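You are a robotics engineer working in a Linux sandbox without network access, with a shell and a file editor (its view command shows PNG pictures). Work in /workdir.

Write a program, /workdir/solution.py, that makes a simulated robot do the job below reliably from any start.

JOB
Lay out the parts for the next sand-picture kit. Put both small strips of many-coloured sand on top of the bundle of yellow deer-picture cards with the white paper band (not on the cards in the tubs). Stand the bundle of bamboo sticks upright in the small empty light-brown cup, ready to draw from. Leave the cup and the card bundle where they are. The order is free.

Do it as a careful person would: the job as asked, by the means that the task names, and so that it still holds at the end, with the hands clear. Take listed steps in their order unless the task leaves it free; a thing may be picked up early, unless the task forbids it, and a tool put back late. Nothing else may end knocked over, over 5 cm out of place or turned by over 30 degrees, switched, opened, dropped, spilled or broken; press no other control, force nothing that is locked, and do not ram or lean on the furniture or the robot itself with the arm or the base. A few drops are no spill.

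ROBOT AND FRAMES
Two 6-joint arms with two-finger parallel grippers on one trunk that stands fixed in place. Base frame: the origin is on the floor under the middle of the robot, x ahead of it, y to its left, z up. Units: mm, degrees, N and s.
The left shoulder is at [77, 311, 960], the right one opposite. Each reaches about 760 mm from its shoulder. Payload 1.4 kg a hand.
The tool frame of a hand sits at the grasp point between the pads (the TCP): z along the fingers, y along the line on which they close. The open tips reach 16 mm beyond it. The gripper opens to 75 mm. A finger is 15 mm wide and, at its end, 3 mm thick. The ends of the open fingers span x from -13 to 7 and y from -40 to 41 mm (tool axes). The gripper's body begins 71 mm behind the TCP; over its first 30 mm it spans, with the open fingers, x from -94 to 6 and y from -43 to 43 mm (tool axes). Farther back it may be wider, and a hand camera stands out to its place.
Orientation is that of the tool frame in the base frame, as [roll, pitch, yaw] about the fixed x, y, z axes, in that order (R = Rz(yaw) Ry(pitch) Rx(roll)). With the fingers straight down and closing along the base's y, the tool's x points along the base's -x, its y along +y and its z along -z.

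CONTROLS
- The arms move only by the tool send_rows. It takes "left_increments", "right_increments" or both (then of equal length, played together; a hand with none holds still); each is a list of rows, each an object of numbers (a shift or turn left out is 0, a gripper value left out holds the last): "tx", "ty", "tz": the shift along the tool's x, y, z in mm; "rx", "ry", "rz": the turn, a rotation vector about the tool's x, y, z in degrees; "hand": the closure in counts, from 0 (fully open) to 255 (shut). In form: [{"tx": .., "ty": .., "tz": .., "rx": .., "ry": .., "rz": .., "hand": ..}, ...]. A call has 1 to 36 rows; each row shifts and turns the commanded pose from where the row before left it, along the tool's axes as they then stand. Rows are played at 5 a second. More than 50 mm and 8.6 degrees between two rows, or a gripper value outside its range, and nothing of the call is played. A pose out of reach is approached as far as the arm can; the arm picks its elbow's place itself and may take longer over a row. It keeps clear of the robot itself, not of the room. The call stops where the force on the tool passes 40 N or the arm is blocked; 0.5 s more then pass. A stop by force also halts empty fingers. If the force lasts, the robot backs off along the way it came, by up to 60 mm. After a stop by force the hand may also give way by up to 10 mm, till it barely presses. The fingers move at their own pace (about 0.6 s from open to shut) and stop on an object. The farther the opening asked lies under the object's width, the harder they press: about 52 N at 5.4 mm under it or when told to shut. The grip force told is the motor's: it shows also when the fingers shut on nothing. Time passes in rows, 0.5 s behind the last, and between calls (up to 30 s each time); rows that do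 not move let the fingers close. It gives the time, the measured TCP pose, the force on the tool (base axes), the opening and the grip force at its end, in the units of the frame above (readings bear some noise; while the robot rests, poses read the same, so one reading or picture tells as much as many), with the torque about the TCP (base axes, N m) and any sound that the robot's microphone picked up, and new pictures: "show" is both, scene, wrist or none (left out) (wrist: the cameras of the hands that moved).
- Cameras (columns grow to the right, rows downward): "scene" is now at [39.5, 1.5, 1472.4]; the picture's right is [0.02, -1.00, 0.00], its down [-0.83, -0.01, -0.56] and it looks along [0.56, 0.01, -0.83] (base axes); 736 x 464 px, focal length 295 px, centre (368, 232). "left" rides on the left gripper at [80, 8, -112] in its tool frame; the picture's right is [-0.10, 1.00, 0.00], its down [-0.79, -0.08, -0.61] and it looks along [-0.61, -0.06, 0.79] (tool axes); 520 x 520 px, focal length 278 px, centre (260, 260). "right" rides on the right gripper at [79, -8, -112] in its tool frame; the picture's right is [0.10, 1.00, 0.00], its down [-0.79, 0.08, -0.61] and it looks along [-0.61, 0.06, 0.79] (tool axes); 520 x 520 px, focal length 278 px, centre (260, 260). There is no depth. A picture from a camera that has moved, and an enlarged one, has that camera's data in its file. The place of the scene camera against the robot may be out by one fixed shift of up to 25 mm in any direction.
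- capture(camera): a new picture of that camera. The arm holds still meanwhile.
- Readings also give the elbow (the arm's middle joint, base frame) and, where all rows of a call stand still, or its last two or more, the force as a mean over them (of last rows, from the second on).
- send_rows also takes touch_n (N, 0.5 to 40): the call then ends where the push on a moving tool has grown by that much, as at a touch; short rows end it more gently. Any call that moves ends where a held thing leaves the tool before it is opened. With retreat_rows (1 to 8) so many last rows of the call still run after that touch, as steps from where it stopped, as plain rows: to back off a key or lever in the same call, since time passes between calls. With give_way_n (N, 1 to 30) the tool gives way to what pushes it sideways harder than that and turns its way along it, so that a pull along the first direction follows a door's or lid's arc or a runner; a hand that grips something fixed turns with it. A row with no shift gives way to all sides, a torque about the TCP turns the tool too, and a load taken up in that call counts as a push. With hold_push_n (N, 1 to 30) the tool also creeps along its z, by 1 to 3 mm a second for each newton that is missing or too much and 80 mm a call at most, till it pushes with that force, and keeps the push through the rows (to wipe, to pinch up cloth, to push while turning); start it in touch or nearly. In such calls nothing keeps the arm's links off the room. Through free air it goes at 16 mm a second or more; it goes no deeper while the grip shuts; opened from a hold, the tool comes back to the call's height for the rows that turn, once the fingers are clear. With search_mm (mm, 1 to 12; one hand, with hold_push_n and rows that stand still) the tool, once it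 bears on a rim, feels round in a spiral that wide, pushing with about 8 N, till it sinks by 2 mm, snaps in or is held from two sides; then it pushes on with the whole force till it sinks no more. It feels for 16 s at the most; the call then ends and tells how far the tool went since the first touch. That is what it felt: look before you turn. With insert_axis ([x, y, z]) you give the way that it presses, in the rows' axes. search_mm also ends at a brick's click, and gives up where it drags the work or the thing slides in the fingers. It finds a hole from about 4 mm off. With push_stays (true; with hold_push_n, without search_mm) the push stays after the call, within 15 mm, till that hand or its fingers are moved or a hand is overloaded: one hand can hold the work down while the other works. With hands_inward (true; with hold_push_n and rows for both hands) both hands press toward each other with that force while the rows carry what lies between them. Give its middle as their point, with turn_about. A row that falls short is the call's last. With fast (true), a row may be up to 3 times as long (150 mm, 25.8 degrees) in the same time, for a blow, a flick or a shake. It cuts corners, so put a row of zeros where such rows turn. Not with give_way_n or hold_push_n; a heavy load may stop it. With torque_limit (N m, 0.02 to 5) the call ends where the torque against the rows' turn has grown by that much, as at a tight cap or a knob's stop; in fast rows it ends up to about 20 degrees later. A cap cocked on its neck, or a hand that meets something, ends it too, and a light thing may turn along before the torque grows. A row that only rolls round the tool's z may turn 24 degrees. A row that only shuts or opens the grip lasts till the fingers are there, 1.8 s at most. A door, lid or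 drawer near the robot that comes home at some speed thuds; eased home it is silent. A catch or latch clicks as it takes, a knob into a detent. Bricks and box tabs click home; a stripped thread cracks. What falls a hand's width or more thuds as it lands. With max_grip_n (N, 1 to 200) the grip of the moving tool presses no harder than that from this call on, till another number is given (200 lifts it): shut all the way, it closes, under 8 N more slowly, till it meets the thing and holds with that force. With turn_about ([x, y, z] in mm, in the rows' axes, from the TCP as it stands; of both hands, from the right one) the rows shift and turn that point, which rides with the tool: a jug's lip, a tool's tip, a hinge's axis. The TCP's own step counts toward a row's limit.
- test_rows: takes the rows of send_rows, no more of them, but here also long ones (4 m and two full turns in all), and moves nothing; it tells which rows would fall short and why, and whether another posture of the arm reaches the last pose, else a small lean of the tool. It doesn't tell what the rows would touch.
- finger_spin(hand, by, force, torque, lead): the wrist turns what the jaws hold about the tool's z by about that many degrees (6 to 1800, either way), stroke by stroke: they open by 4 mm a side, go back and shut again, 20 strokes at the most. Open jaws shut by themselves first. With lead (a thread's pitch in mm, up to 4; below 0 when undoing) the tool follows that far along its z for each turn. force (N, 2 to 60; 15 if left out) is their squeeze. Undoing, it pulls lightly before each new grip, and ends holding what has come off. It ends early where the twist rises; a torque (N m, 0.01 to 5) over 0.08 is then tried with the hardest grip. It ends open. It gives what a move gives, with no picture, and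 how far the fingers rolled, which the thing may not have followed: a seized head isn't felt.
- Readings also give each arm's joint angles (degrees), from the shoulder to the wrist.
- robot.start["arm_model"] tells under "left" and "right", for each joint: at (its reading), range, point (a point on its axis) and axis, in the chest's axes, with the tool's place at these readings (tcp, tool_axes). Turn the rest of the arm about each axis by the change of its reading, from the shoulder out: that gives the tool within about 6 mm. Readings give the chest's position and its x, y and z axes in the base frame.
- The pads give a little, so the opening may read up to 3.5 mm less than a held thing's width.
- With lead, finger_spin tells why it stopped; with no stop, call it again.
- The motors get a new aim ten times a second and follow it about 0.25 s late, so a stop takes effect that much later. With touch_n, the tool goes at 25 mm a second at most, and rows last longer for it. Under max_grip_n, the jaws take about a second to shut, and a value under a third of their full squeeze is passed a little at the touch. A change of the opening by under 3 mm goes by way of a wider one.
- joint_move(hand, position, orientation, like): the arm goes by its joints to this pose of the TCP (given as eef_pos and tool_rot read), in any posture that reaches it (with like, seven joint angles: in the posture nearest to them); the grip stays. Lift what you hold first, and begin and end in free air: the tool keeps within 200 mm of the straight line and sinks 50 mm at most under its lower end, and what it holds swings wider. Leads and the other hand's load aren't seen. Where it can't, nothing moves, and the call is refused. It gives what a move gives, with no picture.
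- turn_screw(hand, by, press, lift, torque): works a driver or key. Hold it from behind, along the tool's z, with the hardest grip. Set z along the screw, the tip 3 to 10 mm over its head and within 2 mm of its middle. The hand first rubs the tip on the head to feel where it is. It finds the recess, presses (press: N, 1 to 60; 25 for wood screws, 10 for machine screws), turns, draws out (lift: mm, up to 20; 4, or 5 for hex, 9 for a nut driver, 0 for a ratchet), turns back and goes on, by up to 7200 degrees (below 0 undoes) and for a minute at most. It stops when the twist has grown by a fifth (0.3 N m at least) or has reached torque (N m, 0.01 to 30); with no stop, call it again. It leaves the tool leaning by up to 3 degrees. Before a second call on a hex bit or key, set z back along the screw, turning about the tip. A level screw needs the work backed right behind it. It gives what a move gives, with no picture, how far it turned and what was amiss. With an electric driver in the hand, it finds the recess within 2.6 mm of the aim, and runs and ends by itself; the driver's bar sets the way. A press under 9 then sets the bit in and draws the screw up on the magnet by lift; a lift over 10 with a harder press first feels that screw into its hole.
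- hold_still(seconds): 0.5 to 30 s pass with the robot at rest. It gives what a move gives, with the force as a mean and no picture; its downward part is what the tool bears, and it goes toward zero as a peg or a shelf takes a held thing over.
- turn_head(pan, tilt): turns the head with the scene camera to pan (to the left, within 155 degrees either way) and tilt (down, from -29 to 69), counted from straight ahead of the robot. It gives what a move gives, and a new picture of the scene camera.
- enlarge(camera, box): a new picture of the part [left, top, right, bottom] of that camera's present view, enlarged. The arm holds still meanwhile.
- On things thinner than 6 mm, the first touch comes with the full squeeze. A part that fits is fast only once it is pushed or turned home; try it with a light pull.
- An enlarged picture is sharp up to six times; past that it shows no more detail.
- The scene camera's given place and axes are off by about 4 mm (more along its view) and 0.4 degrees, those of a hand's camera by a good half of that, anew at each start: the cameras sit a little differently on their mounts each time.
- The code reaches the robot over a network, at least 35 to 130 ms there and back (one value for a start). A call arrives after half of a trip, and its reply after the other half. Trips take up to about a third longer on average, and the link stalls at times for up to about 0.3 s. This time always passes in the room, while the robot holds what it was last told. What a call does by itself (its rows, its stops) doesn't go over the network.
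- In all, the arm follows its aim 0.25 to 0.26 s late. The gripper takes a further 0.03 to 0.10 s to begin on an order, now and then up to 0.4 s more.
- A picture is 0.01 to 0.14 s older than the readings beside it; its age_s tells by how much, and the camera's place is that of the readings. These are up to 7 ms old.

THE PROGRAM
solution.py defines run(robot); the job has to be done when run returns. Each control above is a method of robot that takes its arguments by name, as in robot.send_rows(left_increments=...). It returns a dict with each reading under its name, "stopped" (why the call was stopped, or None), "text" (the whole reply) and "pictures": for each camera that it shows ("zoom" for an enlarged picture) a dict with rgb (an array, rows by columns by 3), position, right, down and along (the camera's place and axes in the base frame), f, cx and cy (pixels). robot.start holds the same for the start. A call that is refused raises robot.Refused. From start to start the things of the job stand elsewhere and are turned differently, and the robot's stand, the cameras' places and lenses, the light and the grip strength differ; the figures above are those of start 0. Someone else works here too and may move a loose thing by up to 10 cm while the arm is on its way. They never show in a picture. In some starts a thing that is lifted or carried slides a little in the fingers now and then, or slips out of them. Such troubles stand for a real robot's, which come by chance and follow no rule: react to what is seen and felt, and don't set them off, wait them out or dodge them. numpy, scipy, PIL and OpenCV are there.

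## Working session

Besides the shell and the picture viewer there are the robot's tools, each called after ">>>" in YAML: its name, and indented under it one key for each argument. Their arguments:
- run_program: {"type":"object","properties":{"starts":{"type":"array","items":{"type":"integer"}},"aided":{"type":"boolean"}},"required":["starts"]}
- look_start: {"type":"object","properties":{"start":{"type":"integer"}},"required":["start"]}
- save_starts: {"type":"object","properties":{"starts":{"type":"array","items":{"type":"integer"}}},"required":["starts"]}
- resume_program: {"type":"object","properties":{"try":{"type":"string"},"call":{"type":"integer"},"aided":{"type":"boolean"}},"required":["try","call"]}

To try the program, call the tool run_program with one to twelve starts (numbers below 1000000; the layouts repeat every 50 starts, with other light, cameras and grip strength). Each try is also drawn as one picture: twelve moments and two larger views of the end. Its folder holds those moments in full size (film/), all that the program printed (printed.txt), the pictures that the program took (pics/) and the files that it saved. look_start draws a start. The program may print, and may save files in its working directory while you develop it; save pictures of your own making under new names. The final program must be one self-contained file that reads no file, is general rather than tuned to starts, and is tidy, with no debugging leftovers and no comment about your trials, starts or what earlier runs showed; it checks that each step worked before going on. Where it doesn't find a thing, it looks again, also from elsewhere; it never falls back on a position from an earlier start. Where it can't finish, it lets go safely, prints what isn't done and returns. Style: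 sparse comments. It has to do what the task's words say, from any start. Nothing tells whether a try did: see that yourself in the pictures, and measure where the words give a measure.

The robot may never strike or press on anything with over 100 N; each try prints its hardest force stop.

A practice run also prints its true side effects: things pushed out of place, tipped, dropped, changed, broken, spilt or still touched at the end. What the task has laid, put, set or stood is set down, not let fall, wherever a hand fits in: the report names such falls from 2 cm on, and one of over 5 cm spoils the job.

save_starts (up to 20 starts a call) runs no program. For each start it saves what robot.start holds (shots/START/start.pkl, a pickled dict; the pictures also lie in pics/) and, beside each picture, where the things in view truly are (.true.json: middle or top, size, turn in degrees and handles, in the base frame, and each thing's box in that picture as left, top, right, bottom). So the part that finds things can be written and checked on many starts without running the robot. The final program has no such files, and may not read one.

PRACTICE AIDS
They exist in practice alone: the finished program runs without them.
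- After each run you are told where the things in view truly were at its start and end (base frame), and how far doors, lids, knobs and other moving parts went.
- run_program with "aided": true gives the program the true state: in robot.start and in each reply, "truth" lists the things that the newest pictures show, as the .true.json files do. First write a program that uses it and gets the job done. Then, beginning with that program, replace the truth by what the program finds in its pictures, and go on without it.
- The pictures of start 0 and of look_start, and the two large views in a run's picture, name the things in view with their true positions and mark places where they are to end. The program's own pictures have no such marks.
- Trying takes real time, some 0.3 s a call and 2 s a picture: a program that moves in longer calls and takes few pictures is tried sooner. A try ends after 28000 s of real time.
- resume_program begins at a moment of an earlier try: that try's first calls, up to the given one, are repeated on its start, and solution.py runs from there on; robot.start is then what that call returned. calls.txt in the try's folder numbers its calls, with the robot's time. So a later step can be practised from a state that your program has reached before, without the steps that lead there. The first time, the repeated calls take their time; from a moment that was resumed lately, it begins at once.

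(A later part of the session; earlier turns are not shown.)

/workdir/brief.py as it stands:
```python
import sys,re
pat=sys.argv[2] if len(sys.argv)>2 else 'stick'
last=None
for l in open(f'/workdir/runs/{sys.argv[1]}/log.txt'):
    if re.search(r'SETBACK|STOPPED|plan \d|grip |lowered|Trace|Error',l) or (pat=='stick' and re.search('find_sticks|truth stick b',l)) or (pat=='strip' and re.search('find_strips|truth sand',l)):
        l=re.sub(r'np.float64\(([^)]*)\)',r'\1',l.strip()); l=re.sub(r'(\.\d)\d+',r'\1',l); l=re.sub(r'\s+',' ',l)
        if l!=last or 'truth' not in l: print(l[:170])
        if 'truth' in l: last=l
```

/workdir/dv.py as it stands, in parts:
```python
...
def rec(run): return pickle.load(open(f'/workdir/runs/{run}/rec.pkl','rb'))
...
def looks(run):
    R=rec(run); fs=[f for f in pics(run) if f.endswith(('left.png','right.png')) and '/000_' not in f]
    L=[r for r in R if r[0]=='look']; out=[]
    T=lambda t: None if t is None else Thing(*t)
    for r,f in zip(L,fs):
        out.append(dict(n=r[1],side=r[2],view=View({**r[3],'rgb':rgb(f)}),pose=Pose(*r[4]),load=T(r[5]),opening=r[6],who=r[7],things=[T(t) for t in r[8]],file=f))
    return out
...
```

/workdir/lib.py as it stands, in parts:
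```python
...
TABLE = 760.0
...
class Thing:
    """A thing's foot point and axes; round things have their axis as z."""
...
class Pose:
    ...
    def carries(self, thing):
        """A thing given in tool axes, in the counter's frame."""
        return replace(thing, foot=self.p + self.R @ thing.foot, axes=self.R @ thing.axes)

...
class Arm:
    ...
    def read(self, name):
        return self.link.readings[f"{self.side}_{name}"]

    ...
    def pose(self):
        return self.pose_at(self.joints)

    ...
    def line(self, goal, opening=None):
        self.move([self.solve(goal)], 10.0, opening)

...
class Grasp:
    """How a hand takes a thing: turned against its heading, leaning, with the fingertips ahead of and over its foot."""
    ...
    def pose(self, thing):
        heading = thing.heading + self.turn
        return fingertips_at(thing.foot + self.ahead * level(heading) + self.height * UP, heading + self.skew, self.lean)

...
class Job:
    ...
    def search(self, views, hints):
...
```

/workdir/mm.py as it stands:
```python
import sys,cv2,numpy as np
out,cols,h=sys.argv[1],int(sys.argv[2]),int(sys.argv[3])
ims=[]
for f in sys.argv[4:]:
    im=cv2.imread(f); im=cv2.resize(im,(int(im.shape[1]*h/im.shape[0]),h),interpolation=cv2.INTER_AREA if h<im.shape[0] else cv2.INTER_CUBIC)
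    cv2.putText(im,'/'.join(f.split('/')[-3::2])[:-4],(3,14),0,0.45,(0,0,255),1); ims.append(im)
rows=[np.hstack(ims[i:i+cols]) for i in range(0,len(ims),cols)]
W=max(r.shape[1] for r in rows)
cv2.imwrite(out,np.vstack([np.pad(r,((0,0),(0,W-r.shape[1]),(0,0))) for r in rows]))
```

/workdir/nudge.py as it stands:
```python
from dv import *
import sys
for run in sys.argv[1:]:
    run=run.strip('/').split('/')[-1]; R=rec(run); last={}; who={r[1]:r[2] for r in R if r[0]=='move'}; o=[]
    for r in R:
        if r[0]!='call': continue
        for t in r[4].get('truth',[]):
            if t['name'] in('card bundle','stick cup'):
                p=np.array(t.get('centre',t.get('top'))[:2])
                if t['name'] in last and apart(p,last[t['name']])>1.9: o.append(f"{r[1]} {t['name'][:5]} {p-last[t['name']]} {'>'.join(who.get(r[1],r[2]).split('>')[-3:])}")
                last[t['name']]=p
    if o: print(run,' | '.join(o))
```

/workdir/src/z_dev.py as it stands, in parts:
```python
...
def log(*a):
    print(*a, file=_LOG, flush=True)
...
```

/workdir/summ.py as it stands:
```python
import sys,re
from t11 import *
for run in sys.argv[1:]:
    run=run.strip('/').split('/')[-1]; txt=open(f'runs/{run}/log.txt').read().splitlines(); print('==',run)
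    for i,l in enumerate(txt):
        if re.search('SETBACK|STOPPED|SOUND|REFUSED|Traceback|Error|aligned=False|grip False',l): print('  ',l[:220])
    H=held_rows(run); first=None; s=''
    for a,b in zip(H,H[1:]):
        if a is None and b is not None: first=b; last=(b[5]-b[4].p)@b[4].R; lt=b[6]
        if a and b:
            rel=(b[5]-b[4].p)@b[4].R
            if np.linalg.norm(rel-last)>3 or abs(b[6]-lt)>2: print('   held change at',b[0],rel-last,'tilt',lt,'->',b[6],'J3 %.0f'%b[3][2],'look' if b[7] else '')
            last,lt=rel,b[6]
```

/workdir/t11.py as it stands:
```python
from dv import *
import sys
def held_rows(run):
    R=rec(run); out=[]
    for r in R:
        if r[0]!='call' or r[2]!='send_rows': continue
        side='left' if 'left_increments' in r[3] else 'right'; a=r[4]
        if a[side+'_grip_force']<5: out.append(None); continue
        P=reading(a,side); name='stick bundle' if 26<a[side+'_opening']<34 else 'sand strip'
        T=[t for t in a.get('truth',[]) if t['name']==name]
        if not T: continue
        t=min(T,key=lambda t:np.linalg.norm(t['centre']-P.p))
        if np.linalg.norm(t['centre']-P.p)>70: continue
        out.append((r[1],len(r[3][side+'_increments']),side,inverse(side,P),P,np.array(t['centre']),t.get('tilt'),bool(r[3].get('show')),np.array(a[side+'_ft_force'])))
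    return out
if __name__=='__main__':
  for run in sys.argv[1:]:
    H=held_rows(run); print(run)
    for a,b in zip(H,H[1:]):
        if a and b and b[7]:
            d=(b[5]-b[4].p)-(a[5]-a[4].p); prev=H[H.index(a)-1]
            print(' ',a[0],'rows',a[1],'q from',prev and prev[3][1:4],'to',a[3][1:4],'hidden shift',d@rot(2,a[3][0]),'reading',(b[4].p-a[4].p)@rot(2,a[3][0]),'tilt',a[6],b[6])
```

```bash
cd /workdir; python3 summ.py runs/020_start* | cut -c1-200; python3 nudge.py runs/020_start*; python3 brief.py 020_start67 strip | head -60
```

```text
== 020_start59
   held change at 20 [ 0.8 -6.6 -0.8] tilt 0 -> 1 J3 95 
   held change at 50 [-8.2 -5.1  2.1] tilt 0 -> 1 J3 103 
   held change at 78 [ 4.7 -8.1 -0.7] tilt 0 -> 0 J3 102 
== 020_start60
   held change at 20 [ 2.4 -4.9  0.5] tilt 2 -> 2 J3 89 
   held change at 78 [ 6.4  0.7 -3.8] tilt 0 -> 1 J3 89 
== 020_start61
   held change at 22 [-1.7  3.3  2.9] tilt 1 -> 1 J3 57 
   held change at 51 [-3.9  4.6 -3.2] tilt 0 -> 0 J3 98 
   held change at 77 [ 1.3  8.7 -1.8] tilt 1 -> 1 J3 98 
== 020_start62
   held change at 50 [-10.    6.8   0.8] tilt 1 -> 1 J3 132 
   held change at 76 [-10.2   7.4  -0.2] tilt 0 -> 1 J3 126 
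== 020_start63
   held change at 49 [1.6 2.5 0.9] tilt 0 -> 1 J3 115 
   held change at 77 [ 1.7 -0.8  5.3] tilt 0 -> 6 J3 103 
   held change at 81 [ 0.3 -1.7  0.4] tilt 4 -> 1 J3 105 
== 020_start64
   held change at 22 [-1.5 -3.2 -0.2] tilt 1 -> 1 J3 71 
   held change at 53 [-2.9  0.6 -3.3] tilt 1 -> 1 J3 124 
== 020_start65
   held change at 19 [ 0.6  0.1 -4. ] tilt 0 -> 0 J3 82 
   held change at 20 [ 1.7  6.7 -0.2] tilt 0 -> 1 J3 80 
   held change at 50 [2.8 0.5 2.8] tilt 0 -> 2 J3 51 
   held change at 51 [ 1.1  5.  -2.9] tilt 2 -> 4 J3 133 
   held change at 54 [-0.4  1.8 -1. ] tilt 5 -> 0 J3 135 
   held change at 77 [ 2.7  9.9 -4.9] tilt 1 -> 1 J3 122 
== 020_start66
   held change at 24 [ 2.6 -4.6  0.7] tilt 0 -> 0 J3 58 
== 020_start67
   83 STOPPED stopped in row 18 (left hand): the held thing left the tool; the commanded pose is now the measured one
     !! SETBACK in move the sand strip slipped out of the fingers
   held change at 53 [-0.8  4.9  0.8] tilt 0 -> 3 J3 121 
== 020_start68
     !! SETBACK in take the fingers did not get down beside the sand strip
   held change at 20 [ 0.6 -7.2 -0.8] tilt 1 -> 1 J3 81 
   held change at 100 [ -7.9 -15.4   3.1] tilt 0 -> 1 J3 67 
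   held change at 103 [ 1.8 42.5  5.5] tilt 0 -> 0 J3 69 
== 020_start69
   held change at 22 [-0.9 -9.4 -0.6] tilt 1 -> 0 J3 64 
   held change at 52 [1.3 0.4 3.3] tilt 0 -> 2 J3 55 
   held change at 53 [-0.6  3.3 -2.6] tilt 2 -> 2 J3 121 
   held change at 84 [1.9 0.3 3. ] tilt 0 -> 1 J3 39 
   held change at 85 [-10.4 -18.7  12.2] tilt 1 -> 14 J3 67 
   held change at 88 [-2.4 -0.  -1.3] tilt 14 -> 4 J3 73 
   held change at 89 [-0.5  0.7 -1.6] tilt 4 -> 0 J3 73 
== 020_start70
   held change at 81 [-3.1 -4.8 -3. ] tilt 0 -> 1 J3 90 
020_start67 100 card  [ 0. -4.] send_rows
truth sand strip [625.0, 285.0, 763.0] 75.0 0
truth sand strip [674.0, 2.0, 763.0] -35.0 0
find_strips ['strip [673.6 -10.5 760. ] h-32 z[ 0. 0. 100.] sc1.0 seen1.0', 'strip [623.1 273.6 760. ] h76 z[ 0. 0. 100.] sc1.0 seen1.0']
plan 24 slots ('right', Grasp(cost=0.3, width=30.0, spare=36, turn=0, lean=15, ahead=0, height=49, skew=0.0)) 1.2s
truth sand strip [625.0, 285.0, 763.0] 75.0 0
truth sand strip [674.0, 2.0, 763.0] -35.0 0
plan 24 slots ('right', Grasp(cost=0.3, width=30.0, spare=36, turn=0, lean=15, ahead=0, height=49, skew=0.0)) 1.5s
truth sand strip [625.0, 285.0, 763.0] 75.0 0
truth sand strip [674.0, 2.0, 763.0] -35.0 0
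lowered to -0.0
grip True o29.3
truth sand strip [625.0, 285.0, 763.0] 75.0 0
truth sand strip [674.0, 2.0, 763.0] -35.0 0
lowered to 1.9
truth sand strip [625.0, 285.0, 763.0] 75.0 0
truth sand strip [674.0, 2.0, 763.0] -35.0 0
find_strips ['strip [673.5 -10.6 760. ] h-32 z[ 0. 0. 100.] sc1.0 seen1.0', 'strip [623. 273.7 760. ] h76 z[ 0. 0. 100.] sc1.0 seen1.0']
plan 850 slots ('left', Grasp(cost=3.4, width=54.0, spare=20, turn=270, lean=21, ahead=0, height=0.5, skew=0)) 0.1s
truth sand strip [625.0, 285.0, 763.0] 75.0 0
truth sand strip [674.0, 2.0, 763.0] -35.0 0
truth sand strip [625.0, 285.0, 763.0] 75.0 0
truth sand strip [674.0, 2.0, 763.0] -35.0 0
truth sand strip [625.0, 285.0, 763.0] 75.0 0
truth sand strip [674.0, 2.0, 763.0] -35.0 0
find_strips ['strip [622.6 273.7 760. ] h76 z[ 0. 0. 100.] sc0.9 seen1.0', 'strip [673.7 -10.2 760. ] h-32 z[ 0. 0. 100.] sc1.0 seen1.0']
plan 850 slots ('left', Grasp(cost=3.4, width=54.0, spare=20, turn=270, lean=21, ahead=0, height=0.5, skew=0)) 0.0s
truth sand strip [625.0, 285.0, 763.0] 75.0 0
truth sand strip [674.0, 2.0, 763.0] -35.0 0
find_strips ['strip [622.3 274. 760. ] h76 z[ 0. 0. 100.] sc1.0 seen1.0', 'strip [674.5 -8.8 760. ] h-37 z[ 0. 0. 100.] sc1.0 seen1.0']
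lowered to 0.9
grip True o51.3
truth sand strip [421.0, 256.0, 817.0] 84.0 3
truth sand strip [674.0, 2.0, 763.0] -35.0 0
lowered to 2.0
truth sand strip [419.0, 257.0, 783.0] 85.0 0
truth sand strip [674.0, 2.0, 763.0] -35.0 0
find_strips ['strip [673.5 -10.6 760. ] h-32 z[ 0. 0. 100.] sc1.0 seen1.0', 'strip [416.6 244.6 780. ] h84 z[ 0. 0. 100.] sc0.9 seen1.0']
plan 178 slots ('left', Grasp(cost=4.7, width=23.0, spare=20, turn=0, lean=48, ahead=0, height=0.5, skew=0)) 0.2s
truth sand strip [419.0, 257.0, 783.0] 85.0 0
truth sand strip [674.0, 2.0, 763.0] -35.0 0
find_strips ['strip [673.6 -10.3 760. ] h-32 z[ 0. 0. 100.] sc1.0 seen1.0']
plan 178 slots ('left', Grasp(cost=4.7, width=23.0, spare=20, turn=0, lean=48, ahead=0, height=0.5, skew=0)) 0.2s
truth sand strip [419.0, 257.0, 783.0] 85.0 0
truth sand strip [674.0, 2.0, 763.0] -35.0 0
find_strips ['strip [674.1 -10.2 760. ] h-32 z[ 0. 0. 100.] sc1.0 seen1.0']
lowered to 3.4
grip True o20.9
83 STOPPED stopped in row 18 (left hand): the held thing left the tool; the commanded pose is now the measured one
!! SETBACK in move the sand strip slipped out of the fingers
truth sand strip [419.0, 257.0, 783.0] 85.0 0
truth sand strip [441.0, 257.0, 787.0] -85.0 13
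find_strips ['strip [440.6 245.9 780. ] h-84 z[ 0. 0. 100.] sc1.0 seen1.0', 'strip [416.8 244.5 780. ] h84 z[ 0. 0. 100.] sc0.9 seen1.0']
plan 494 slots ('left', Grasp(cost=2.6, width=54.0, spare=20, turn=270, lean=8, ahead=0, height=0.5, skew=0)) 0.3s
truth sand strip [419.0, 257.0, 783.0] 85.0 0
truth sand strip [441.0, 257.0, 787.0] -85.0 13
find_strips ['strip [416.9 244.5 780. ] h84 z[ 0. 0. 100.] sc1.0 seen1.0', 'strip [440.5 244.5 780. ] h-84 z[ 0. 0. 100.] sc1.0 seen1.0']
plan 494 slots ('left', Grasp(cost=2.6, width=54.0, spare=20, turn=270, lean=8, ahead=0, height=0.5, skew=0)) 0.3s
truth sand strip [419.0, 257.0, 783.0] 85.0 0
truth sand strip [441.0, 257.0, 787.0] -85.0 13
find_strips ['strip [416.5 244.5 780. ] h85 z[ 0. 0. 100.] sc1.0 seen1.0', 'strip [441.8 244.2 780. ] h-85 z[ 0. 0. 100.] sc1.0 seen1.0']
```

```bash
cd /workdir; grep -v truth runs/020_start67/log.txt | awk '/^ ?7[0-9] /{f=1} f{print} /^ ?8[5-9] /{exit}' | cut -c1-200; echo; python3 brief.py 018_start56 strip | grep -v truth | head -40
```

```text
 70 look#8 o75.2 aligned=True off[ -0.1   0.1  -0.4   2.6  -2.8   5.2   5.8 -23.6  -1.4] p[578.9  47.8 864.5] shift[-2.9 -1.8  5.6] n2 0.2s
     find_strips ['strip [673.6 -10.3 760. ] h-32 z[  0.   0. 100.] sc1.05 seen1.00']
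     plan 178 slots ('left', Grasp(cost=4.760330578512396, width=np.float64(23.0), spare=20, turn=0, lean=48, ahead=0, height=0.5, skew=0)) 0.2s
 71 t113 l bring>take>travel                        via0 p[668.6  -5.  814.3] err[2.7 0.4 1. ] tip39.5 F[ 2.2 -1.  -0.2] o75.2
 72 look#9 o75.2 aligned=True off[  0.    0.2  -0.4   2.7  -2.7   5.3   5.6 -23.6  -1.3] p[668.9  -4.8 813.3] shift[-2.8 -1.5  5.9] n3 0.2s
     find_strips ['strip [674.1 -10.2 760. ] h-32 z[  0.   0. 100.] sc1.07 seen1.00']
 74 t119 l bring>take>settle>line                   via0 p[665.7  -2.7 787.4] err[-0.7  2.6 -1.9] tip12.5 F[-9.6  3.3  1.9] o47.3
 75 t120 l bring>take>settle>line                   via0 p[669.1  -5.2 792. ] err[2.7 0.  2.7] tip17.3 F[ 7.6 -2.9  0. ] o43.8
 76 t121 l bring>take>settle>line                   via0 p[666.2  -4.1 788.3] err[-0.2  1.2 -1. ] tip13.5 F[ 4.9 -2.8 -0.9] o43.8
 77 t122 l bring>take>lower>line                    via0 p[664.7  -3.6 776. ] err[-1.6  1.7 -2.4] tip1.1 F[-7.5  2.5  1.8] o43.8
 78 t123 l bring>take>lower>line                    via0 p[668.3  -5.6 775.2] err[ 2.  -0.4  1.4] tip0.5 F[ 6.  -2.1  2.7] o43.8
 79 t124 l bring>take>lower>line                    via0 p[667.1  -4.4 777.2] err[0.7 0.9 3.4] tip2.4 F[-13.3   5.8   2.1] o43.8
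     lowered to 3.4
    grip True o20.9
 82 t129 l bring>take>lift                          via1 p[666.5  -3.2 810.2] err[-1.3  1.2 -3.2] tip35.3 F[-3.   1.  -1.5] o20.9
83 STOPPED stopped in row 18 (left hand): the held thing left the tool; the commanded pose is now the measured one
  !! SETBACK in move the sand strip slipped out of the fingers
 85 t139 l survey>park>travel                       via0 p[  36.3  482.7 1040.5] err[0.8 0.2 4.5] tip263.9 F[ 0.7 -1.  -3.4] o0.0

find_strips ['strip [615.3 38.5 760. ] h23 z[ 0. 0. 100.] sc1.0 seen1.0', 'strip [514.2 119.7 760. ] h41 z[ 0. 0. 100.] sc1.0 seen1.0']
plan 24 slots ('right', Grasp(cost=0.0, width=30.0, spare=36, turn=15, lean=0, ahead=0, height=49, skew=0.0)) 1.4s
plan 24 slots ('right', Grasp(cost=0.0, width=30.0, spare=36, turn=15, lean=0, ahead=0, height=49, skew=0.0)) 1.0s
lowered to -0.0
grip True o28.8
lowered to 0.5
find_strips ['strip [615.4 38.4 760. ] h23 z[ 0. 0. 100.] sc1.0 seen1.0', 'strip [514.2 119.8 760. ] h41 z[ 0. 0. 100.] sc1.0 seen1.0']
plan 850 slots ('left', Grasp(cost=0.1, width=23.0, spare=20, turn=0, lean=8, ahead=0, height=0.5, skew=0)) 0.1s
find_strips ['strip [514.2 119.8 760. ] h41 z[ 0. 0. 100.] sc1.0 seen1.0', 'strip [615.7 36.9 760. ] h15 z[ 0. 0. 100.] sc1.0 seen1.0']
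plan 850 slots ('left', Grasp(cost=0.1, width=23.0, spare=20, turn=0, lean=8, ahead=0, height=0.5, skew=0)) 0.1s
find_strips ['strip [514.4 119.9 760. ] h41 z[ 0. 0. 100.] sc1.0 seen1.0', 'strip [615.2 38.8 760. ] h22 z[ 0. 0. 100.] sc1.0 seen1.0']
lowered to 1.1
grip True o21.5
lowered to 0.4
find_strips ['strip [615.4 38.4 760. ] h23 z[ 0. 0. 100.] sc1.0 seen1.0', 'strip [356.3 86. 780. ] h-9 z[ 0. 0. 100.] sc1.0 seen1.0']
plan 348 slots ('left', Grasp(cost=4.7, width=23.0, spare=20, turn=0, lean=48, ahead=0, height=0.5, skew=0)) 0.2s
find_strips ['strip [615.2 38.7 760. ] h22 z[ 0. 0. 100.] sc1.0 seen1.0']
plan 348 slots ('left', Grasp(cost=4.7, width=23.0, spare=20, turn=0, lean=48, ahead=0, height=0.5, skew=0)) 0.1s
find_strips ['strip [615.5 38.4 760. ] h23 z[ 0. 0. 100.] sc1.0 seen1.0']
lowered to 4.7
grip True o21.0
79 STOPPED stopped in row 1 (left hand): the held thing left the tool; the commanded pose is now the measured one
!! SETBACK in look the sand strip slipped out of the fingers
find_strips ['strip [356.3 86. 780. ] h-9 z[ 0. 0. 100.] sc0.9 seen1.0', 'strip [346.9 39. 780. ] h-10 z[ 0. 0. 100.] sc1.0 seen1.0']
plan 348 slots ('left', Grasp(cost=0.0, width=23.0, spare=20, turn=0, lean=0, ahead=0, height=0.5, skew=0)) 0.0s
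find_strips ['strip [356.2 86.2 780. ] h-9 z[ 0. 0. 100.] sc0.9 seen1.0', 'strip [346.9 39.1 780. ] h-9 z[ 0. 0. 100.] sc0.9 seen1.0']
plan 348 slots ('left', Grasp(cost=0.0, width=23.0, spare=20, turn=0, lean=0, ahead=0, height=0.5, skew=0)) 0.0s
find_strips ['strip [355.9 84.4 780. ] h-16 z[ 0. 0. 100.] sc1.0 seen1.0', 'strip [347. 38.9 780. ] h-9 z[ 0. 0. 100.] sc1.0 seen1.0']
lowered to 0.9
grip True o21.7
lowered to 0.5
find_strips ['strip [356.3 85.9 780. ] h-9 z[ 0. 0. 100.] sc0.9 seen1.0', 'strip [351.8 40.3 780. ] h-8 z[ 0. 0. 100.] sc1.0 seen1.0']
```

```bash
cd /workdir; grep -v "truth stick" runs/020_start68/log.txt | awk '/^ ?3[0-9] /{f=1} f{print} /^ ?5[5-9] /{exit}' | cut -c1-220
```

```text
 30 t46 r bring>put>release>line                   via0 p[ 402.7 -167.5  831.1] err[ 0.3 -0.7 -0.1] tip55.1 F[-0.3 -0.3 -1. ] o28.7
 32 t49 r bring>put>lift                           via1 p[ 402.4 -168.2  881.5] err[-0.5 -0.7  0.2] tip105.5 F[-0.5  0.2 -2.3] o41.6
 33 t53 r survey>park>travel                       via0 p[  40.1 -502.3 1037.9] err[-0.5  0.5  1.6] tip261.5 F[ 0.5 -1.1 -0.4] o41.6
      truth sand strip [504.0, 37.0, 763.0] 5.0 0
      truth card bundle [390.0, 90.0, 770.0] 107.0 0
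      truth sand strip [548.0, -107.0, 763.0] 18.0 0
     find_cards cards [375.   83.1 760. ] h106 z[  0.   0. 100.] sc0.98 seen1.02 0.6s
     find_cup cup [ 404.  -165.2  760. ] h0 z[  0.   0. 100.] sc0.85 seen1.04 0.3s
     find_sticks sticks [ 407.4 -167.3  760. ] h0 z[  0.   0. 100.] sc0.90 seen1.05 0.3s
     find_strips ['strip [ 533.9 -116.6  760. ] h20 z[  0.   0. 100.] sc1.01 seen1.00', 'strip [489.5  29.7 760. ] h5 z[  0.   0. 100.] sc1.01 seen1.00']
     card_slots 850 5.4s
     plan 850 slots ('left', Grasp(cost=0.4648760330578512, width=np.float64(23.0), spare=20, turn=0, lean=15, ahead=0, height=0.5, skew=0)) 0.1s
 39 t67 l bring>look_at>travel                     via0 p[442.4  20.  909.4] err[-1.6 -5.4  2.2] tip132.7 F[-8.8  5.8 -2. ] o75.2
      truth sand strip [504.0, 37.0, 763.0] 5.0 0
      truth card bundle [390.0, 90.0, 770.0] 107.0 0
      truth sand strip [548.0, -107.0, 763.0] 18.0 0
 40 look#3 o75.2 aligned=True off[ -1.2  -0.1  -0.6  -1.7  -2.8  -0.5 -19.7  -9.7  -2.6] p[444.7  10.6 910.6] shift[-4.2 -2.9  3.8] n1 0.2s
     find_strips ['strip [489.8  29.9 760. ] h5 z[  0.   0. 100.] sc1.00 seen1.00', 'strip [ 534.1 -116.5  760. ] h21 z[  0.   0. 100.] sc0.99 seen1.00']
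     plan 850 slots ('left', Grasp(cost=0.4648760330578512, width=np.float64(23.0), spare=20, turn=0, lean=15, ahead=0, height=0.5, skew=0)) 0.1s
 41 t69 l bring>take>travel                        via0 p[484.3  28.3 815.5] err[-1.2 -1.3  0.1] tip38.6 F[-2.1  1.   2.1] o75.2
      truth sand strip [504.0, 37.0, 763.0] 5.0 0
      truth card bundle [390.0, 90.0, 770.0] 107.0 0
      truth sand strip [548.0, -107.0, 763.0] 18.0 0
 42 look#4 o75.2 aligned=True off[ -1.   -0.   -0.1  -2.3  -2.7  -0.2 -22.1 -10.1   0.5] p[482.5  29.4 816. ] shift[-4.2 -2.9  3.8] n1 0.2s
     find_strips ['strip [490.1  29.9 760. ] h5 z[  0.   0. 100.] sc1.00 seen1.00', 'strip [ 534.3 -116.6  760. ] h20 z[  0.   0. 100.] sc1.00 seen1.00']
 44 t72 l bring>take>settle>line                   via0 p[487.7  26.6 797.7] err[ 1.9 -2.9  6.3] tip20.8 F[ 6.6 -4.3  0.4] o42.7
 45 t74 l bring>take>settle>line                   via0 p[486.2  28.2 795.8] err[ 0.5 -1.3  4.4] tip18.9 F[10.  -6.  -1.5] o42.7
 46 t75 l bring>take>settle>line                   via0 p[485.5  28.8 792.6] err[-0.3 -0.7  1.2] tip15.7 F[ 0.2 -0.6 -0.2] o42.7
 47 t76 l bring>take>lower>line                    via0 p[486.5  27.5 787.2] err[ 0.8 -2.   4.6] tip10.3 F[ 4.6 -3.1  1.4] o42.7
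 48 t77 l bring>take>lower>line                    via0 p[486.3  28.4 778.8] err[ 0.5 -1.1  3. ] tip2.0 F[ 3.  -1.3  2.1] o42.7
 49 t78 l bring>take>lower>line                    via0 p[486.1  28.2 778.9] err[ 0.3 -1.3  3.1] tip2.1 F[-0.1  0.2  0.2] o42.7
     lowered to 3.1
    grip True o21.5
 52 t83 l bring>take>lift                          via1 p[485.6  28.8 816.4] err[-0.2 -0.7  2.2] tip39.6 F[ 0.9 -0.2 -1.8] o21.5
 53 t85 l bring>put>travel                         via0 p[364.4 108.1 832.9] err[ 1.3 -0.7  2.6] tip56.1 F[ 4.7 -2.7 -0.9] o21.5
      truth sand strip [382.0, 116.0, 819.0] 17.0 1
      truth card bundle [390.0, 90.0, 770.0] 107.0 0
      truth sand strip [548.0, -107.0, 763.0] 18.0 0
 54 look#5 o21.5 aligned=True off[ -0.7  -0.3   0.3  -2.8  -2.7   0.2 -24.9 -13.9   1.5] p[362.8 106.4 834. ] shift[-4.2 -2.9  3.8] n1 0.2s
     find_cards cards [375.7  82.7 760. ] h107 z[  0.   0. 100.] sc1.01 seen0.84 0.2s
 55 t88 l bring>put>settle>line                    via0 p[362.3 107.6 810.9] err[-1.  -0.5 -0.5] tip34.0 F[-0.3 -1.6  1.9] o21.5
```

```bash
cd /workdir; grep -v "truth stick" runs/020_start68/log.txt | awk '/^ ?6[5-9] /{f=1} f{print} /^10[5-9] /{exit}' | grep -v "truth card" | cut -c1-200
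```

```text
 67 t106 r bring>look_at>travel                     via0 p[ 490.7 -128.1  906.8] err[-0.3  4.2 -0.5] tip130.0 F[-11.1  -4.6  -3.3] o74.8
      truth sand strip [381.0, 118.0, 783.0] 18.0 0
      truth sand strip [548.0, -107.0, 763.0] 18.0 0
 68 look#6 o74.8 aligned=True off[-0.1  1.1 -0.1  4.9  1.7 -0.4  2.8 -5.3  2.6] p[ 489.1 -128.1  906.4] shift[ 0.4 -1.1 -1.5] n4 0.2s
     find_strips ['strip [ 534.3 -116.6  760. ] h20 z[  0.   0. 100.] sc1.00 seen1.00']
     plan 300 slots ('right', Grasp(cost=0.4648760330578512, width=np.float64(23.0), spare=20, turn=0, lean=15, ahead=0, height=0.5, skew=0)) 0.0s
 69 t109 r bring>take>travel                        via0 p[ 530.3 -119.1  816.6] err[ 0.  -1.   1.2] tip39.7 F[0.2 1.5 1.8] o74.8
      truth sand strip [381.0, 118.0, 783.0] 18.0 0
      truth sand strip [548.0, -107.0, 763.0] 18.0 0
 70 look#7 o74.8 aligned=True off[ 0.1  0.9 -0.2  5.1  1.6 -0.4  3.8 -5.1  1.5] p[ 530.3 -116.8  817.4] shift[ 0.5 -1.1 -1.7] n5 0.2s
     find_strips ['strip [ 534.  -116.8  760. ] h20 z[  0.   0. 100.] sc1.00 seen1.00']
 72 t115 r bring>take>settle>line                   via0 p[ 530.  -116.7  794. ] err[0.1 1.6 2.6] tip17.1 F[4.7 1.5 0.8] o47.9
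 73 t117 r bring>take>lower>line                    via0 p[ 529.3 -118.5  784.5] err[-0.7 -0.2  0.6] tip7.7 F[-1.8 -0.6  0.1] o42.4
 74 t118 r bring>take>lower>line                    via0 p[ 533.3 -116.1  782.6] err[3.3 2.1 6.8] tip5.7 F[-0.2  0.4  2. ] o42.4
     lowered to 6.8
  !! SETBACK in take the fingers did not get down beside the sand strip
 75 t119 r free_hands>release>line                  via0 p[ 533.8 -117.   786.7] err[ 0.5 -0.9  2.5] tip9.8 F[ 9.5  4.4 -1.1] o42.4
 77 t122 r free_hands>lift                          via1 p[ 533.6 -116.5  837.5] err[-0.3 -0.3  1.1] tip60.6 F[ 0.3  0.4 -2. ] o55.5
 78 t128 r survey>park>travel                       via0 p[  41.5 -501.7 1037.5] err[-0.4  0.1  1.2] tip261.1 F[ 0.8 -4.1  2.4] o55.5
      truth sand strip [381.0, 118.0, 783.0] 18.0 0
      truth sand strip [548.0, -107.0, 763.0] 18.0 0
     find_cards cards [375.   83.3 760. ] h106 z[  0.   0. 100.] sc0.98 seen1.02 0.5s
     find_cup cup [ 403.9 -165.3  760. ] h0 z[  0.   0. 100.] sc0.85 seen1.04 0.3s
     find_sticks sticks [ 407.2 -167.2  760. ] h0 z[  0.   0. 100.] sc0.91 seen1.05 0.3s
     find_strips ['strip [ 533.9 -116.5  760. ] h20 z[  0.   0. 100.] sc1.01 seen1.00', 'strip [366.4 110.4 780. ] h18 z[  0.   0. 100.] sc0.99 seen1.00']
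     card_slots 300 0.0s
     plan 300 slots ('right', Grasp(cost=2.6322314049586777, width=np.float64(54.0), spare=20, turn=90, lean=8, ahead=0, height=0.5, skew=0)) 0.2s
 84 t136 r bring>look_at>travel                     via0 p[ 522.8 -159.3  909.4] err[4.6 0.2 2.1] tip132.6 F[-8.3 -2.5 -1.4] o74.3
      truth sand strip [381.0, 118.0, 783.0] 18.0 0
      truth sand strip [548.0, -107.0, 763.0] 18.0 0
 85 look#8 o74.3 aligned=True off[-0.3  1.2 -0.9  5.9  1.7 -0.5  1.3 -4.5 -1.3] p[ 520.6 -161.7  907.5] shift[ 0.7 -1.1 -1.8] n6 0.2s
     find_strips ['strip [ 534.5 -117.2  760. ] h20 z[  0.   0. 100.] sc1.00 seen1.00', 'strip [366.3 110.1 780. ] h19 z[  0.   0. 100.] sc0.96 seen1.00']
     plan 300 slots ('right', Grasp(cost=0.4648760330578512, width=np.float64(23.0), spare=20, turn=0, lean=15, ahead=0, height=0.5, skew=0)) 0.2s
 86 t139 r bring>take>travel                        via0 p[ 531.3 -122.3  816.9] err[ 0.8 -3.7  1.5] tip40.0 F[-0.2 -0.4  1.2] o74.3
      truth sand strip [381.0, 118.0, 783.0] 18.0 0
      truth sand strip [548.0, -107.0, 763.0] 18.0 0
 87 look#9 o74.3 aligned=True off[-0.3  1.1 -1.2  5.9  1.6 -0.6  1.8 -4.4 -2. ] p[ 533.5 -122.1  818.4] shift[ 0.8 -1.1 -1.9] n7 0.2s
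     find_strips ['strip [ 533.9 -116.7  760. ] h20 z[  0.   0. 100.] sc1.00 seen1.00']
 89 t144 r bring>take>settle>line                   via0 p[ 531.7 -121.   796.9] err[ 1.8 -2.8  5.5] tip20.0 F[-3.  -1.   0.4] o43.0
 90 t146 r bring>take>settle>line                   via0 p[ 531.  -120.8  794.7] err[ 1.1 -2.6  3.3] tip17.8 F[-3.  -1.1  2.7] o43.0
 91 t146 r bring>take>settle>line                   via0 p[ 532.2 -119.7  794.5] err[ 2.3 -1.5  3.1] tip17.6 F[-10.4  -4.2   1.7] o43.0
 92 t147 r bring>take>settle>line                   via0 p[ 531.9 -119.7  794.7] err[ 2.  -1.5  3.3] tip17.8 F[-3.6 -1.3  0.3] o43.0
 93 t148 r bring>take>settle>line                   via0 p[ 531.  -118.8  793.6] err[ 1.2 -0.6  2.2] tip16.7 F[-8.8 -3.9  1.4] o43.0
 94 t149 r bring>take>lower>line                    via0 p[ 530.2 -118.7  785.8] err[ 0.3 -0.5  2.2] tip8.9 F[-4.3 -2.4  2.5] o43.0
 95 t150 r bring>take>lower>line                    via0 p[ 532.1 -118.2  778.3] err[ 2.2 -0.   2.5] tip1.4 F[0.4 0.  2. ] o43.0
 96 t151 r bring>take>lower>line                    via0 p[ 531.9 -118.4  778.6] err[ 2.  -0.2  2.8] tip1.8 F[-1.5 -1.   1.6] o43.0
     lowered to 2.8
    grip True o21.2
 99 t156 r bring>take>lift                          via1 p[ 531.1 -118.7  814.2] err[-0.4 -0.7 -0.1] tip37.4 F[ 0.  -0.7 -2.1] o21.2
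100 t159 r bring>put>travel                         via0 p[372.2  66.9 829.2] err[-2.5 -1.8 -1.1] tip52.4 F[ 8.   9.3 -0.6] o21.2
      truth sand strip [381.0, 118.0, 783.0] 18.0 0
      truth sand strip [390.0, 71.0, 808.0] 16.0 1
101 look#10 o21.2 aligned=True off[-0.6  1.  -0.3  5.7  1.9 -0.9  3.4 -3.6 -3.5] p[373.4  62.8 824.4] shift[ 0.8 -1.1 -1.9] n7 0.2s
     find_cards None 0.1s
     coloured_share 0.81
102 t161 r bring>put>settle>line                    via0 p[375.6  68.9 810.4] err[ 0.9  0.2 -1. ] tip33.5 F[-0.5 -1.8  1.8] o21.2
103 t162 r bring>put>lower>line                     via0 p[375.4  68.6 799.3] err[ 0.7 -0.1 -1.1] tip22.4 F[0.3 1.1 0.7] o21.2
104 t164 r bring>put>lower>line                     via0 p[376.3  68.8 798.4] err[1.6 0.1 2. ] tip21.5 F[4.8 6.  2.7] o21.2
105 t164 r bring>put>lower>line                     via0 p[374.5  68.3 797.9] err[-0.2 -0.4  1.5] tip21.0 F[-6.  -6.6 -0.3] o21.2
```

```bash
cd /workdir; cat > t28.py <<'E'
import re,glob,sys
for run in sorted(sum((glob.glob(f'runs/{p}_start*') for p in sys.argv[1:]),[])):
    L=open(run+'/log.txt').read().splitlines(); seq=[]; g=None
    for l in L:
        m=re.search(r"plan \d+ slots \('(\w+)', Grasp.*width=(?:np.float64\()?([\d.]+).*lean=(-?\d+)",l)
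        if m: g=m.groups()
        m=re.search(r'take>lower>line.*err\[(.*?)\] tip(-?[\d.]+) F\[(.*?)\]',l)
        if m: seq.append((float(m[2]),[float(x) for x in m[1].split()],float(m[3].split()[2])))
        if 'lowered to' in l and seq:
            if g[1]!='30.0': print(run[5:],g[0][0],g[1],'lean',g[2],' '.join(f'{s[0]:.1f}' for s in seq),'| lat %.1f %.1f'%tuple(seq[-1][1][:2]),'Fz',seq[-1][2])
            seq=[]
E
python3 t28.py 017 018 020 | sort -k5 -n
```

```text
017_start51 l 54.0 lean -17 5.5 -0.8 | lat 0.2 -0.4 Fz 3.1
018_start55 l 23.0 lean -17 5.6 1.6 1.7 | lat 1.0 0.3 Fz 1.8
017_start5 l 54.0 lean -9 2.8 2.6 | lat 0.5 0.2 Fz 4.5
018_start55 l 54.0 lean -9 5.8 0.5 0.6 | lat 1.4 0.0 Fz 2.5
017_start27 l 23.0 lean 0 6.9 0.5 0.8 | lat 1.1 -0.6 Fz -0.8
017_start28 l 23.0 lean 0 4.2 1.1 1.6 | lat 2.1 -1.4 Fz 0.1
017_start28 l 23.0 lean 0 8.1 1.0 0.8 | lat 1.2 0.8 Fz 0.9
017_start5 l 54.0 lean 0 3.9 0.8 0.5 | lat -0.1 -0.7 Fz 4.6
017_start5 l 54.0 lean 0 5.9 0.6 0.7 | lat 0.4 0.7 Fz 3.9
017_start51 l 23.0 lean 0 5.5 0.3 -0.3 | lat 1.2 -0.0 Fz 0.0
018_start53 l 23.0 lean 0 8.6 0.7 0.7 | lat 1.1 -0.3 Fz 1.2
018_start54 l 23.0 lean 0 5.7 1.8 0.6 0.6 | lat 0.2 1.0 Fz 1.4
018_start56 l 23.0 lean 0 25.5 19.9 | lat -0.2 -1.2 Fz 3.1
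020_start59 l 23.0 lean 0 5.8 0.9 1.2 | lat 0.0 -1.0 Fz 1.1
020_start60 l 23.0 lean 0 3.5 0.3 0.4 | lat 1.3 -0.5 Fz 0.9
020_start61 l 23.0 lean 0 5.8 0.1 | lat 1.2 1.3 Fz 3.0
020_start61 l 23.0 lean 0 6.8 0.6 -0.6 | lat 0.2 0.3 Fz 1.0
020_start62 l 23.0 lean 0 11.7 1.9 1.5 | lat 0.8 0.3 Fz 0.7
020_start62 l 23.0 lean 0 7.6 0.6 0.7 | lat 1.2 0.8 Fz 1.1
020_start63 l 23.0 lean 0 4.9 0.3 0.0 | lat -1.2 0.9 Fz 2.1
020_start70 r 23.0 lean 0 5.4 0.4 -0.1 | lat -0.8 0.7 Fz 2.2
017_start29 l 23.0 lean 8 6.1 2.7 1.8 | lat 1.1 -0.9 Fz 2.0
018_start29 l 23.0 lean 8 2.9 0.6 0.8 | lat -1.4 -0.4 Fz 2.2
018_start56 l 23.0 lean 8 3.6 0.3 0.2 | lat -1.7 -0.0 Fz 0.9
018_start58 r 23.0 lean 8 6.5 0.1 | lat -0.5 -0.5 Fz 2.5
020_start59 r 23.0 lean 8 8.6 0.9 0.1 | lat -0.3 -0.9 Fz 1.4
020_start66 l 23.0 lean 8 0.5 0.6 | lat 0.9 0.1 Fz 1.1
020_start67 l 54.0 lean 8 25.8 20.4 20.4 | lat 0.1 0.1 Fz 2.2
020_start69 l 23.0 lean 8 8.6 0.4 0.7 | lat -0.8 -1.2 Fz 1.5
018_start58 l 23.0 lean 15 3.8 1.0 0.6 | lat 0.8 0.4 Fz 1.3
020_start68 l 23.0 lean 15 10.3 2.0 2.1 | lat 0.3 -1.3 Fz 0.2
020_start68 r 23.0 lean 15 7.7 5.7 | lat 3.3 2.1 Fz 2.0
020_start68 r 23.0 lean 15 8.9 1.4 1.8 | lat 2.0 -0.2 Fz 1.6
017_start27 l 23.0 lean 21 5.6 0.2 1.0 | lat 0.9 -1.8 Fz 1.1
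017_start29 l 54.0 lean 21 4.6 0.4 1.2 | lat 1.7 -0.1 Fz -1.4
018_start29 l 54.0 lean 21 4.7 0.3 0.4 | lat -1.2 1.6 Fz 1.3
018_start52 l 23.0 lean 21 3.9 -0.4 | lat -1.5 1.3 Fz 2.5
018_start57 r 23.0 lean 21 9.4 4.4 1.1 0.9 | lat -1.1 -0.4 Fz 0.6
020_start63 r 54.0 lean 21 2.5 0.5 0.9 | lat 1.2 0.4 Fz 0.6
020_start67 l 54.0 lean 21 4.6 -0.1 | lat -0.4 -0.2 Fz 2.0
020_start69 r 23.0 lean 21 2.4 0.7 0.8 | lat 1.1 -0.5 Fz 1.3
018_start52 r 23.0 lean 27 5.6 1.0 2.4 | lat 0.8 -0.6 Fz 0.7
020_start66 l 54.0 lean 27 1.8 1.1 | lat 0.7 0.3 Fz 0.8
018_start53 l 23.0 lean 32 6.0 -0.1 | lat 0.3 0.3 Fz 1.6
020_start60 r 23.0 lean 32 5.6 1.8 1.3 | lat 0.4 0.7 Fz -0.5
020_start64 l 23.0 lean 32 8.4 1.2 1.2 | lat 0.2 0.3 Fz 0.5
018_start54 r 54.0 lean 36 6.0 1.3 2.2 | lat 2.0 0.1 Fz -0.6
017_start22 l 23.0 lean 40 6.1 0.6 0.5 | lat -0.4 0.6 Fz 1.4
018_start57 l 23.0 lean 40 1.1 1.0 | lat 1.8 0.5 Fz 1.8
020_start65 l 23.0 lean 40 3.8 0.8 1.1 | lat 1.4 0.3 Fz 1.2
020_start65 l 23.0 lean 43 6.4 3.9 0.5 0.4 | lat 0.8 0.4 Fz 0.6
017_start22 l 54.0 lean 48 7.3 -0.9 | lat -1.5 -0.2 Fz 3.1
018_start56 l 23.0 lean 48 4.8 0.8 3.7 | lat 0.8 -0.9 Fz 0.7
020_start64 l 23.0 lean 48 6.2 1.9 2.0 | lat 1.0 0.3 Fz 2.0
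020_start67 l 23.0 lean 48 1.1 0.5 2.4 | lat 0.7 0.9 Fz 2.1
020_start70 l 23.0 lean 48 3.5 0.7 1.2 | lat 0.8 -0.2 Fz 0.4
```

```bash
cd /workdir; python3 - <<'E'
from dv import *
R=rec('020_start68')
for r in R:
    if r[0]=='call' and (72<=r[1]<=76 or 93<=r[1]<=99):
        x=r[4]; print(r[1],x['right_eef_pos'],x['right_tool_rot'],x['right_joint angles'],x['right_ft_force'],x['right_opening'],[t['centre'] for t in x['truth'] if t['name']=='sand strip'][-1])
for r in R:
    if r[0]=='move' and (72<=r[1]<=76 or 89<=r[1]<=99): print(r[1],np.round(r[4],2).tolist())
E
```

```text
72 [546.0, -99.2, 802.5] [177.9, 21.0, -160.8] [21.9, 55.5, 0.0, 63.8, 39.7, 88.8, 2.5] [4.7, 1.5, 0.8] 47.9 [548.0, -107.0, 763.0]
73 [545.4, -101.0, 793.0] [178.1, 20.9, -160.5] [21.8, 56.1, 0.0, 64.8, 38.2, 88.9, 2.1] [-1.8, -0.6, 0.1] 42.4 [548.0, -107.0, 763.0]
74 [549.4, -98.6, 791.5] [178.0, 21.8, -160.7] [21.8, 56.4, 0.0, 64.7, 37.1, 89.0, 2.3] [-0.2, 0.4, 2.0] 42.4 [548.0, -107.0, 763.0]
75 [549.9, -99.6, 795.5] [177.9, 21.7, -160.7] [21.7, 56.2, 0.0, 64.1, 37.9, 88.8, 2.2] [9.5, 4.4, -1.1] 42.4 [548.0, -107.0, 763.0]
76 [549.9, -98.8, 795.2] [177.9, 21.7, -160.7] [21.8, 56.2, 0.0, 64.1, 37.8, 88.8, 2.3] [1.3, 0.5, -1.1] 55.5 [548.0, -107.0, 763.0]
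93 [546.0, -98.8, 802.4] [178.1, 20.9, -160.5] [22.0, 55.6, 0.0, 63.4, 40.0, 88.9, 2.3] [-8.8, -3.9, 1.4] 43.0 [548.0, -107.0, 763.0]
94 [545.2, -98.7, 794.6] [178.1, 20.9, -160.5] [22.0, 56.1, 0.0, 64.5, 38.5, 89.0, 2.3] [-4.3, -2.4, 2.5] 43.0 [548.0, -107.0, 763.0]
95 [547.1, -98.2, 787.3] [178.1, 21.1, -160.5] [22.0, 56.9, 0.0, 64.5, 37.4, 89.0, 2.3] [0.4, 0.0, 2.0] 43.0 [548.0, -107.0, 763.0]
96 [546.9, -98.4, 787.6] [178.1, 21.1, -160.5] [22.0, 56.9, 0.0, 64.6, 37.4, 88.9, 2.3] [-1.5, -1.0, 1.6] 43.0 [548.0, -107.0, 763.0]
97 [546.5, -98.1, 787.3] [177.8, 21.0, -160.5] [21.9, 56.9, 0.0, 64.6, 37.5, 88.6, 2.2] [-2.6, -0.6, 1.1] 21.2 [549.0, -109.0, 763.0]
98 [546.5, -98.0, 787.3] [177.8, 21.0, -160.5] [21.9, 56.9, 0.0, 64.6, 37.5, 88.6, 2.2] [-2.7, -1.5, 1.1] 21.2 [549.0, -109.0, 763.0]
99 [546.0, -98.8, 823.0] [177.8, 20.9, -160.5] [21.9, 54.2, 0.0, 61.3, 43.5, 88.6, 2.2] [0.0, -0.7, -2.1] 21.2 [548.0, -109.0, 796.0]
72 [-0.14, 0.35, -0.08, 0.01, 0.04, -0.14]
73 [-0.03, 0.43, -0.7, 0.44, -0.01, 0.24]
74 [-0.1, 0.74, 0.09, 0.24, -0.04, 0.0]
75 [0.16, 0.07, 0.48, -0.65, 0.16, 0.15]
89 [0.34, 0.49, 0.35, -0.63, -0.12, -0.15]
90 [0.3, 0.25, 0.29, -0.53, -0.09, -0.1]
91 [0.22, 0.26, 0.22, -0.07, -0.05, 0.29]
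92 [0.2, 0.24, 0.3, -0.23, -0.13, 0.08]
93 [0.06, 0.17, 0.18, -0.14, -0.14, 0.05]
94 [0.02, 0.37, -0.22, 0.05, -0.15, 0.01]
95 [0.04, 0.11, 0.33, -0.04, -0.15, 0.03]
96 [0.05, 0.21, 0.22, -0.02, -0.15, 0.04]
99 [0.06, 0.06, -0.13, -0.03, 0.03, 0.06]
```

```bash
cd /workdir; grep -n "held_s" -r src_v1 | head; python3 - <<'E'
from dv import *
fs=[]
for run in ['020_start60','020_start64','020_start69','020_start63']:
    for l in looks(run):
        if l['load'] is not None and (l['load'].kind=='sticks' or run[-2:] in('69',)): fs.append(l['file'])
print(' '.join(fs))
import subprocess; subprocess.run(['python3','mm.py','v/m.png','3','420',*fs])
E
```

```text
src_v1/z_dev.py:66:for _n in ("find_cards", "find_cup", "find_sticks", "held_sticks", "held_strip"):
/workdir/runs/020_start60/pics/026_right.png /workdir/runs/020_start64/pics/028_right.png /workdir/runs/020_start69/pics/029_right.png /workdir/runs/020_start69/pics/067_left.png /workdir/runs/020_start69/pics/105_right.png /workdir/runs/020_start63/pics/026_right.png
```

View /workdir/v/m.png

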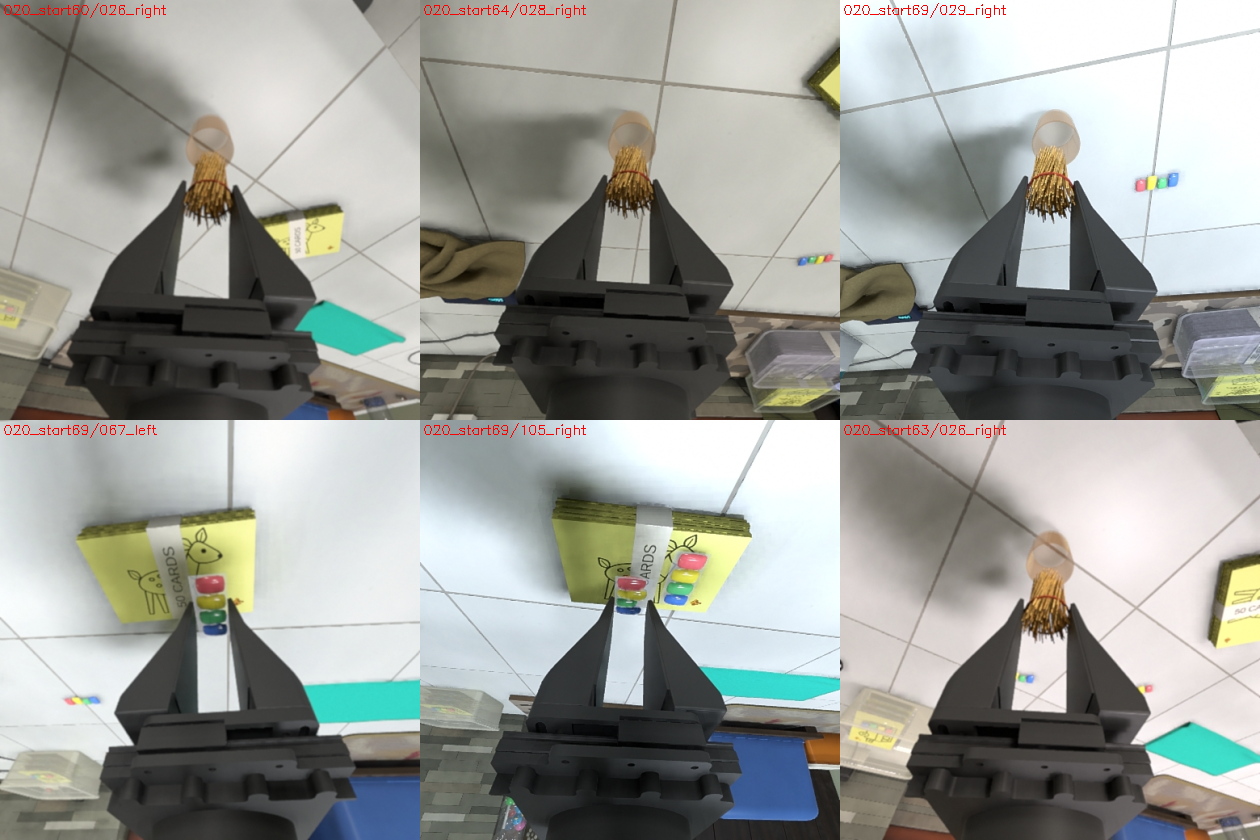

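```bash
cd /workdir; cat > t29.py <<'E'
from dv import *
import sys
rows=[]
for run in sorted(sum((glob.glob(f'runs/{p}_start*') for p in sys.argv[1:]),[])):
    run=run[5:]
    try: R=rec(run)
    except Exception: continue
    calls={r[1]:r[4] for r in R if r[0]=='call'}
    for r in R:
        if r[0]=='look' and r[5] is not None and len(r)>8:
            load=Thing(*r[5]); pose=Pose(*r[4]); held=pose.carries(load); things=[Thing(*t) for t in r[8]]
            tr=calls[r[1]].get('truth',[])
            nm,sup,kind=('stick bundle','stick cup','cup') if load.kind=='sticks' else ('sand strip','card bundle','cards')
            H=[t for t in tr if t['name']==nm and 'centre' in t]; S=[t for t in tr if t['name']==sup]
            mine=[t for t in things if t.kind==kind]
            if not H or not S or not mine: continue
            h=max(H,key=lambda t:t['centre'][2]); s=S[0]
            base=mine[0].foot-[*s.get('centre',s.get('top'))[:2],TABLE]
            mid=held.foot+held.axes[:,2]*(32 if kind=='cup' else 3)
            e=(np.array(h['centre'])+base-mid)
            rows.append((run,r[1],load.kind,e@pose.R,h.get('tilt')))
for k in ('sticks','strip'):
    X=[r for r in rows if r[2]==k]; E=np.array([r[3] for r in X]); print(k,len(X),'median',np.median(E,0),'sd',E.std(0))
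    for r in X:
        if np.linalg.norm(r[3]-np.median(E,0))>5 or (r[4] or 0)>4: print('  ',r)
E
python3 t29.py 012 013 014 015 016 017 018 020
```

```text
sticks 138 median [ 0.7  0.4 -0.1] sd [22.8 10.7  6.2]
   ('017_start29', 56, 'sticks', array([269.8, 126.4,  72.5]), 2)
strip 138 median [0.5 0.3 0. ] sd [2.2 1.5 2.2]
   ('013_start13', 53, 'strip', array([ 5. , -0.9, -2.3]), 0)
   ('013_start15', 54, 'strip', array([ 6.2,  0.5, -3.5]), 1)
   ('013_start15', 56, 'strip', array([ 4.9, -0.3, -4. ]), 1)
   ('015_start18', 58, 'strip', array([2.4, 0.9, 4.9]), 3)
   ('016_start17', 53, 'strip', array([ 2.1, -1. ,  2.4]), 8)
   ('016_start17', 81, 'strip', array([ 3.2, -2.4,  7.3]), 3)
   ('016_start22', 116, 'strip', array([-8.3,  1.9,  7.2]), 2)
   ('016_start5', 80, 'strip', array([ 4.6, -1.7, -1.2]), 7)
   ('017_start22', 49, 'strip', array([-7. , -0.8,  8. ]), 2)
   ('017_start28', 80, 'strip', array([-3.5,  1.8,  4.9]), 1)
   ('017_start51', 76, 'strip', array([ 0.4, -1.4, -0.2]), 6)
   ('018_start29', 53, 'strip', array([0.8, 2.2, 5.8]), 4)
   ('018_start53', 50, 'strip', array([  5.4,   0.7, -12.9]), 2)
   ('018_start57', 90, 'strip', array([5.4, 1. , 1.3]), 1)
   ('020_start63', 78, 'strip', array([1.6, 2.5, 2.7]), 6)
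   ('020_start69', 86, 'strip', array([1.5, 1.5, 6.8]), 14)
```

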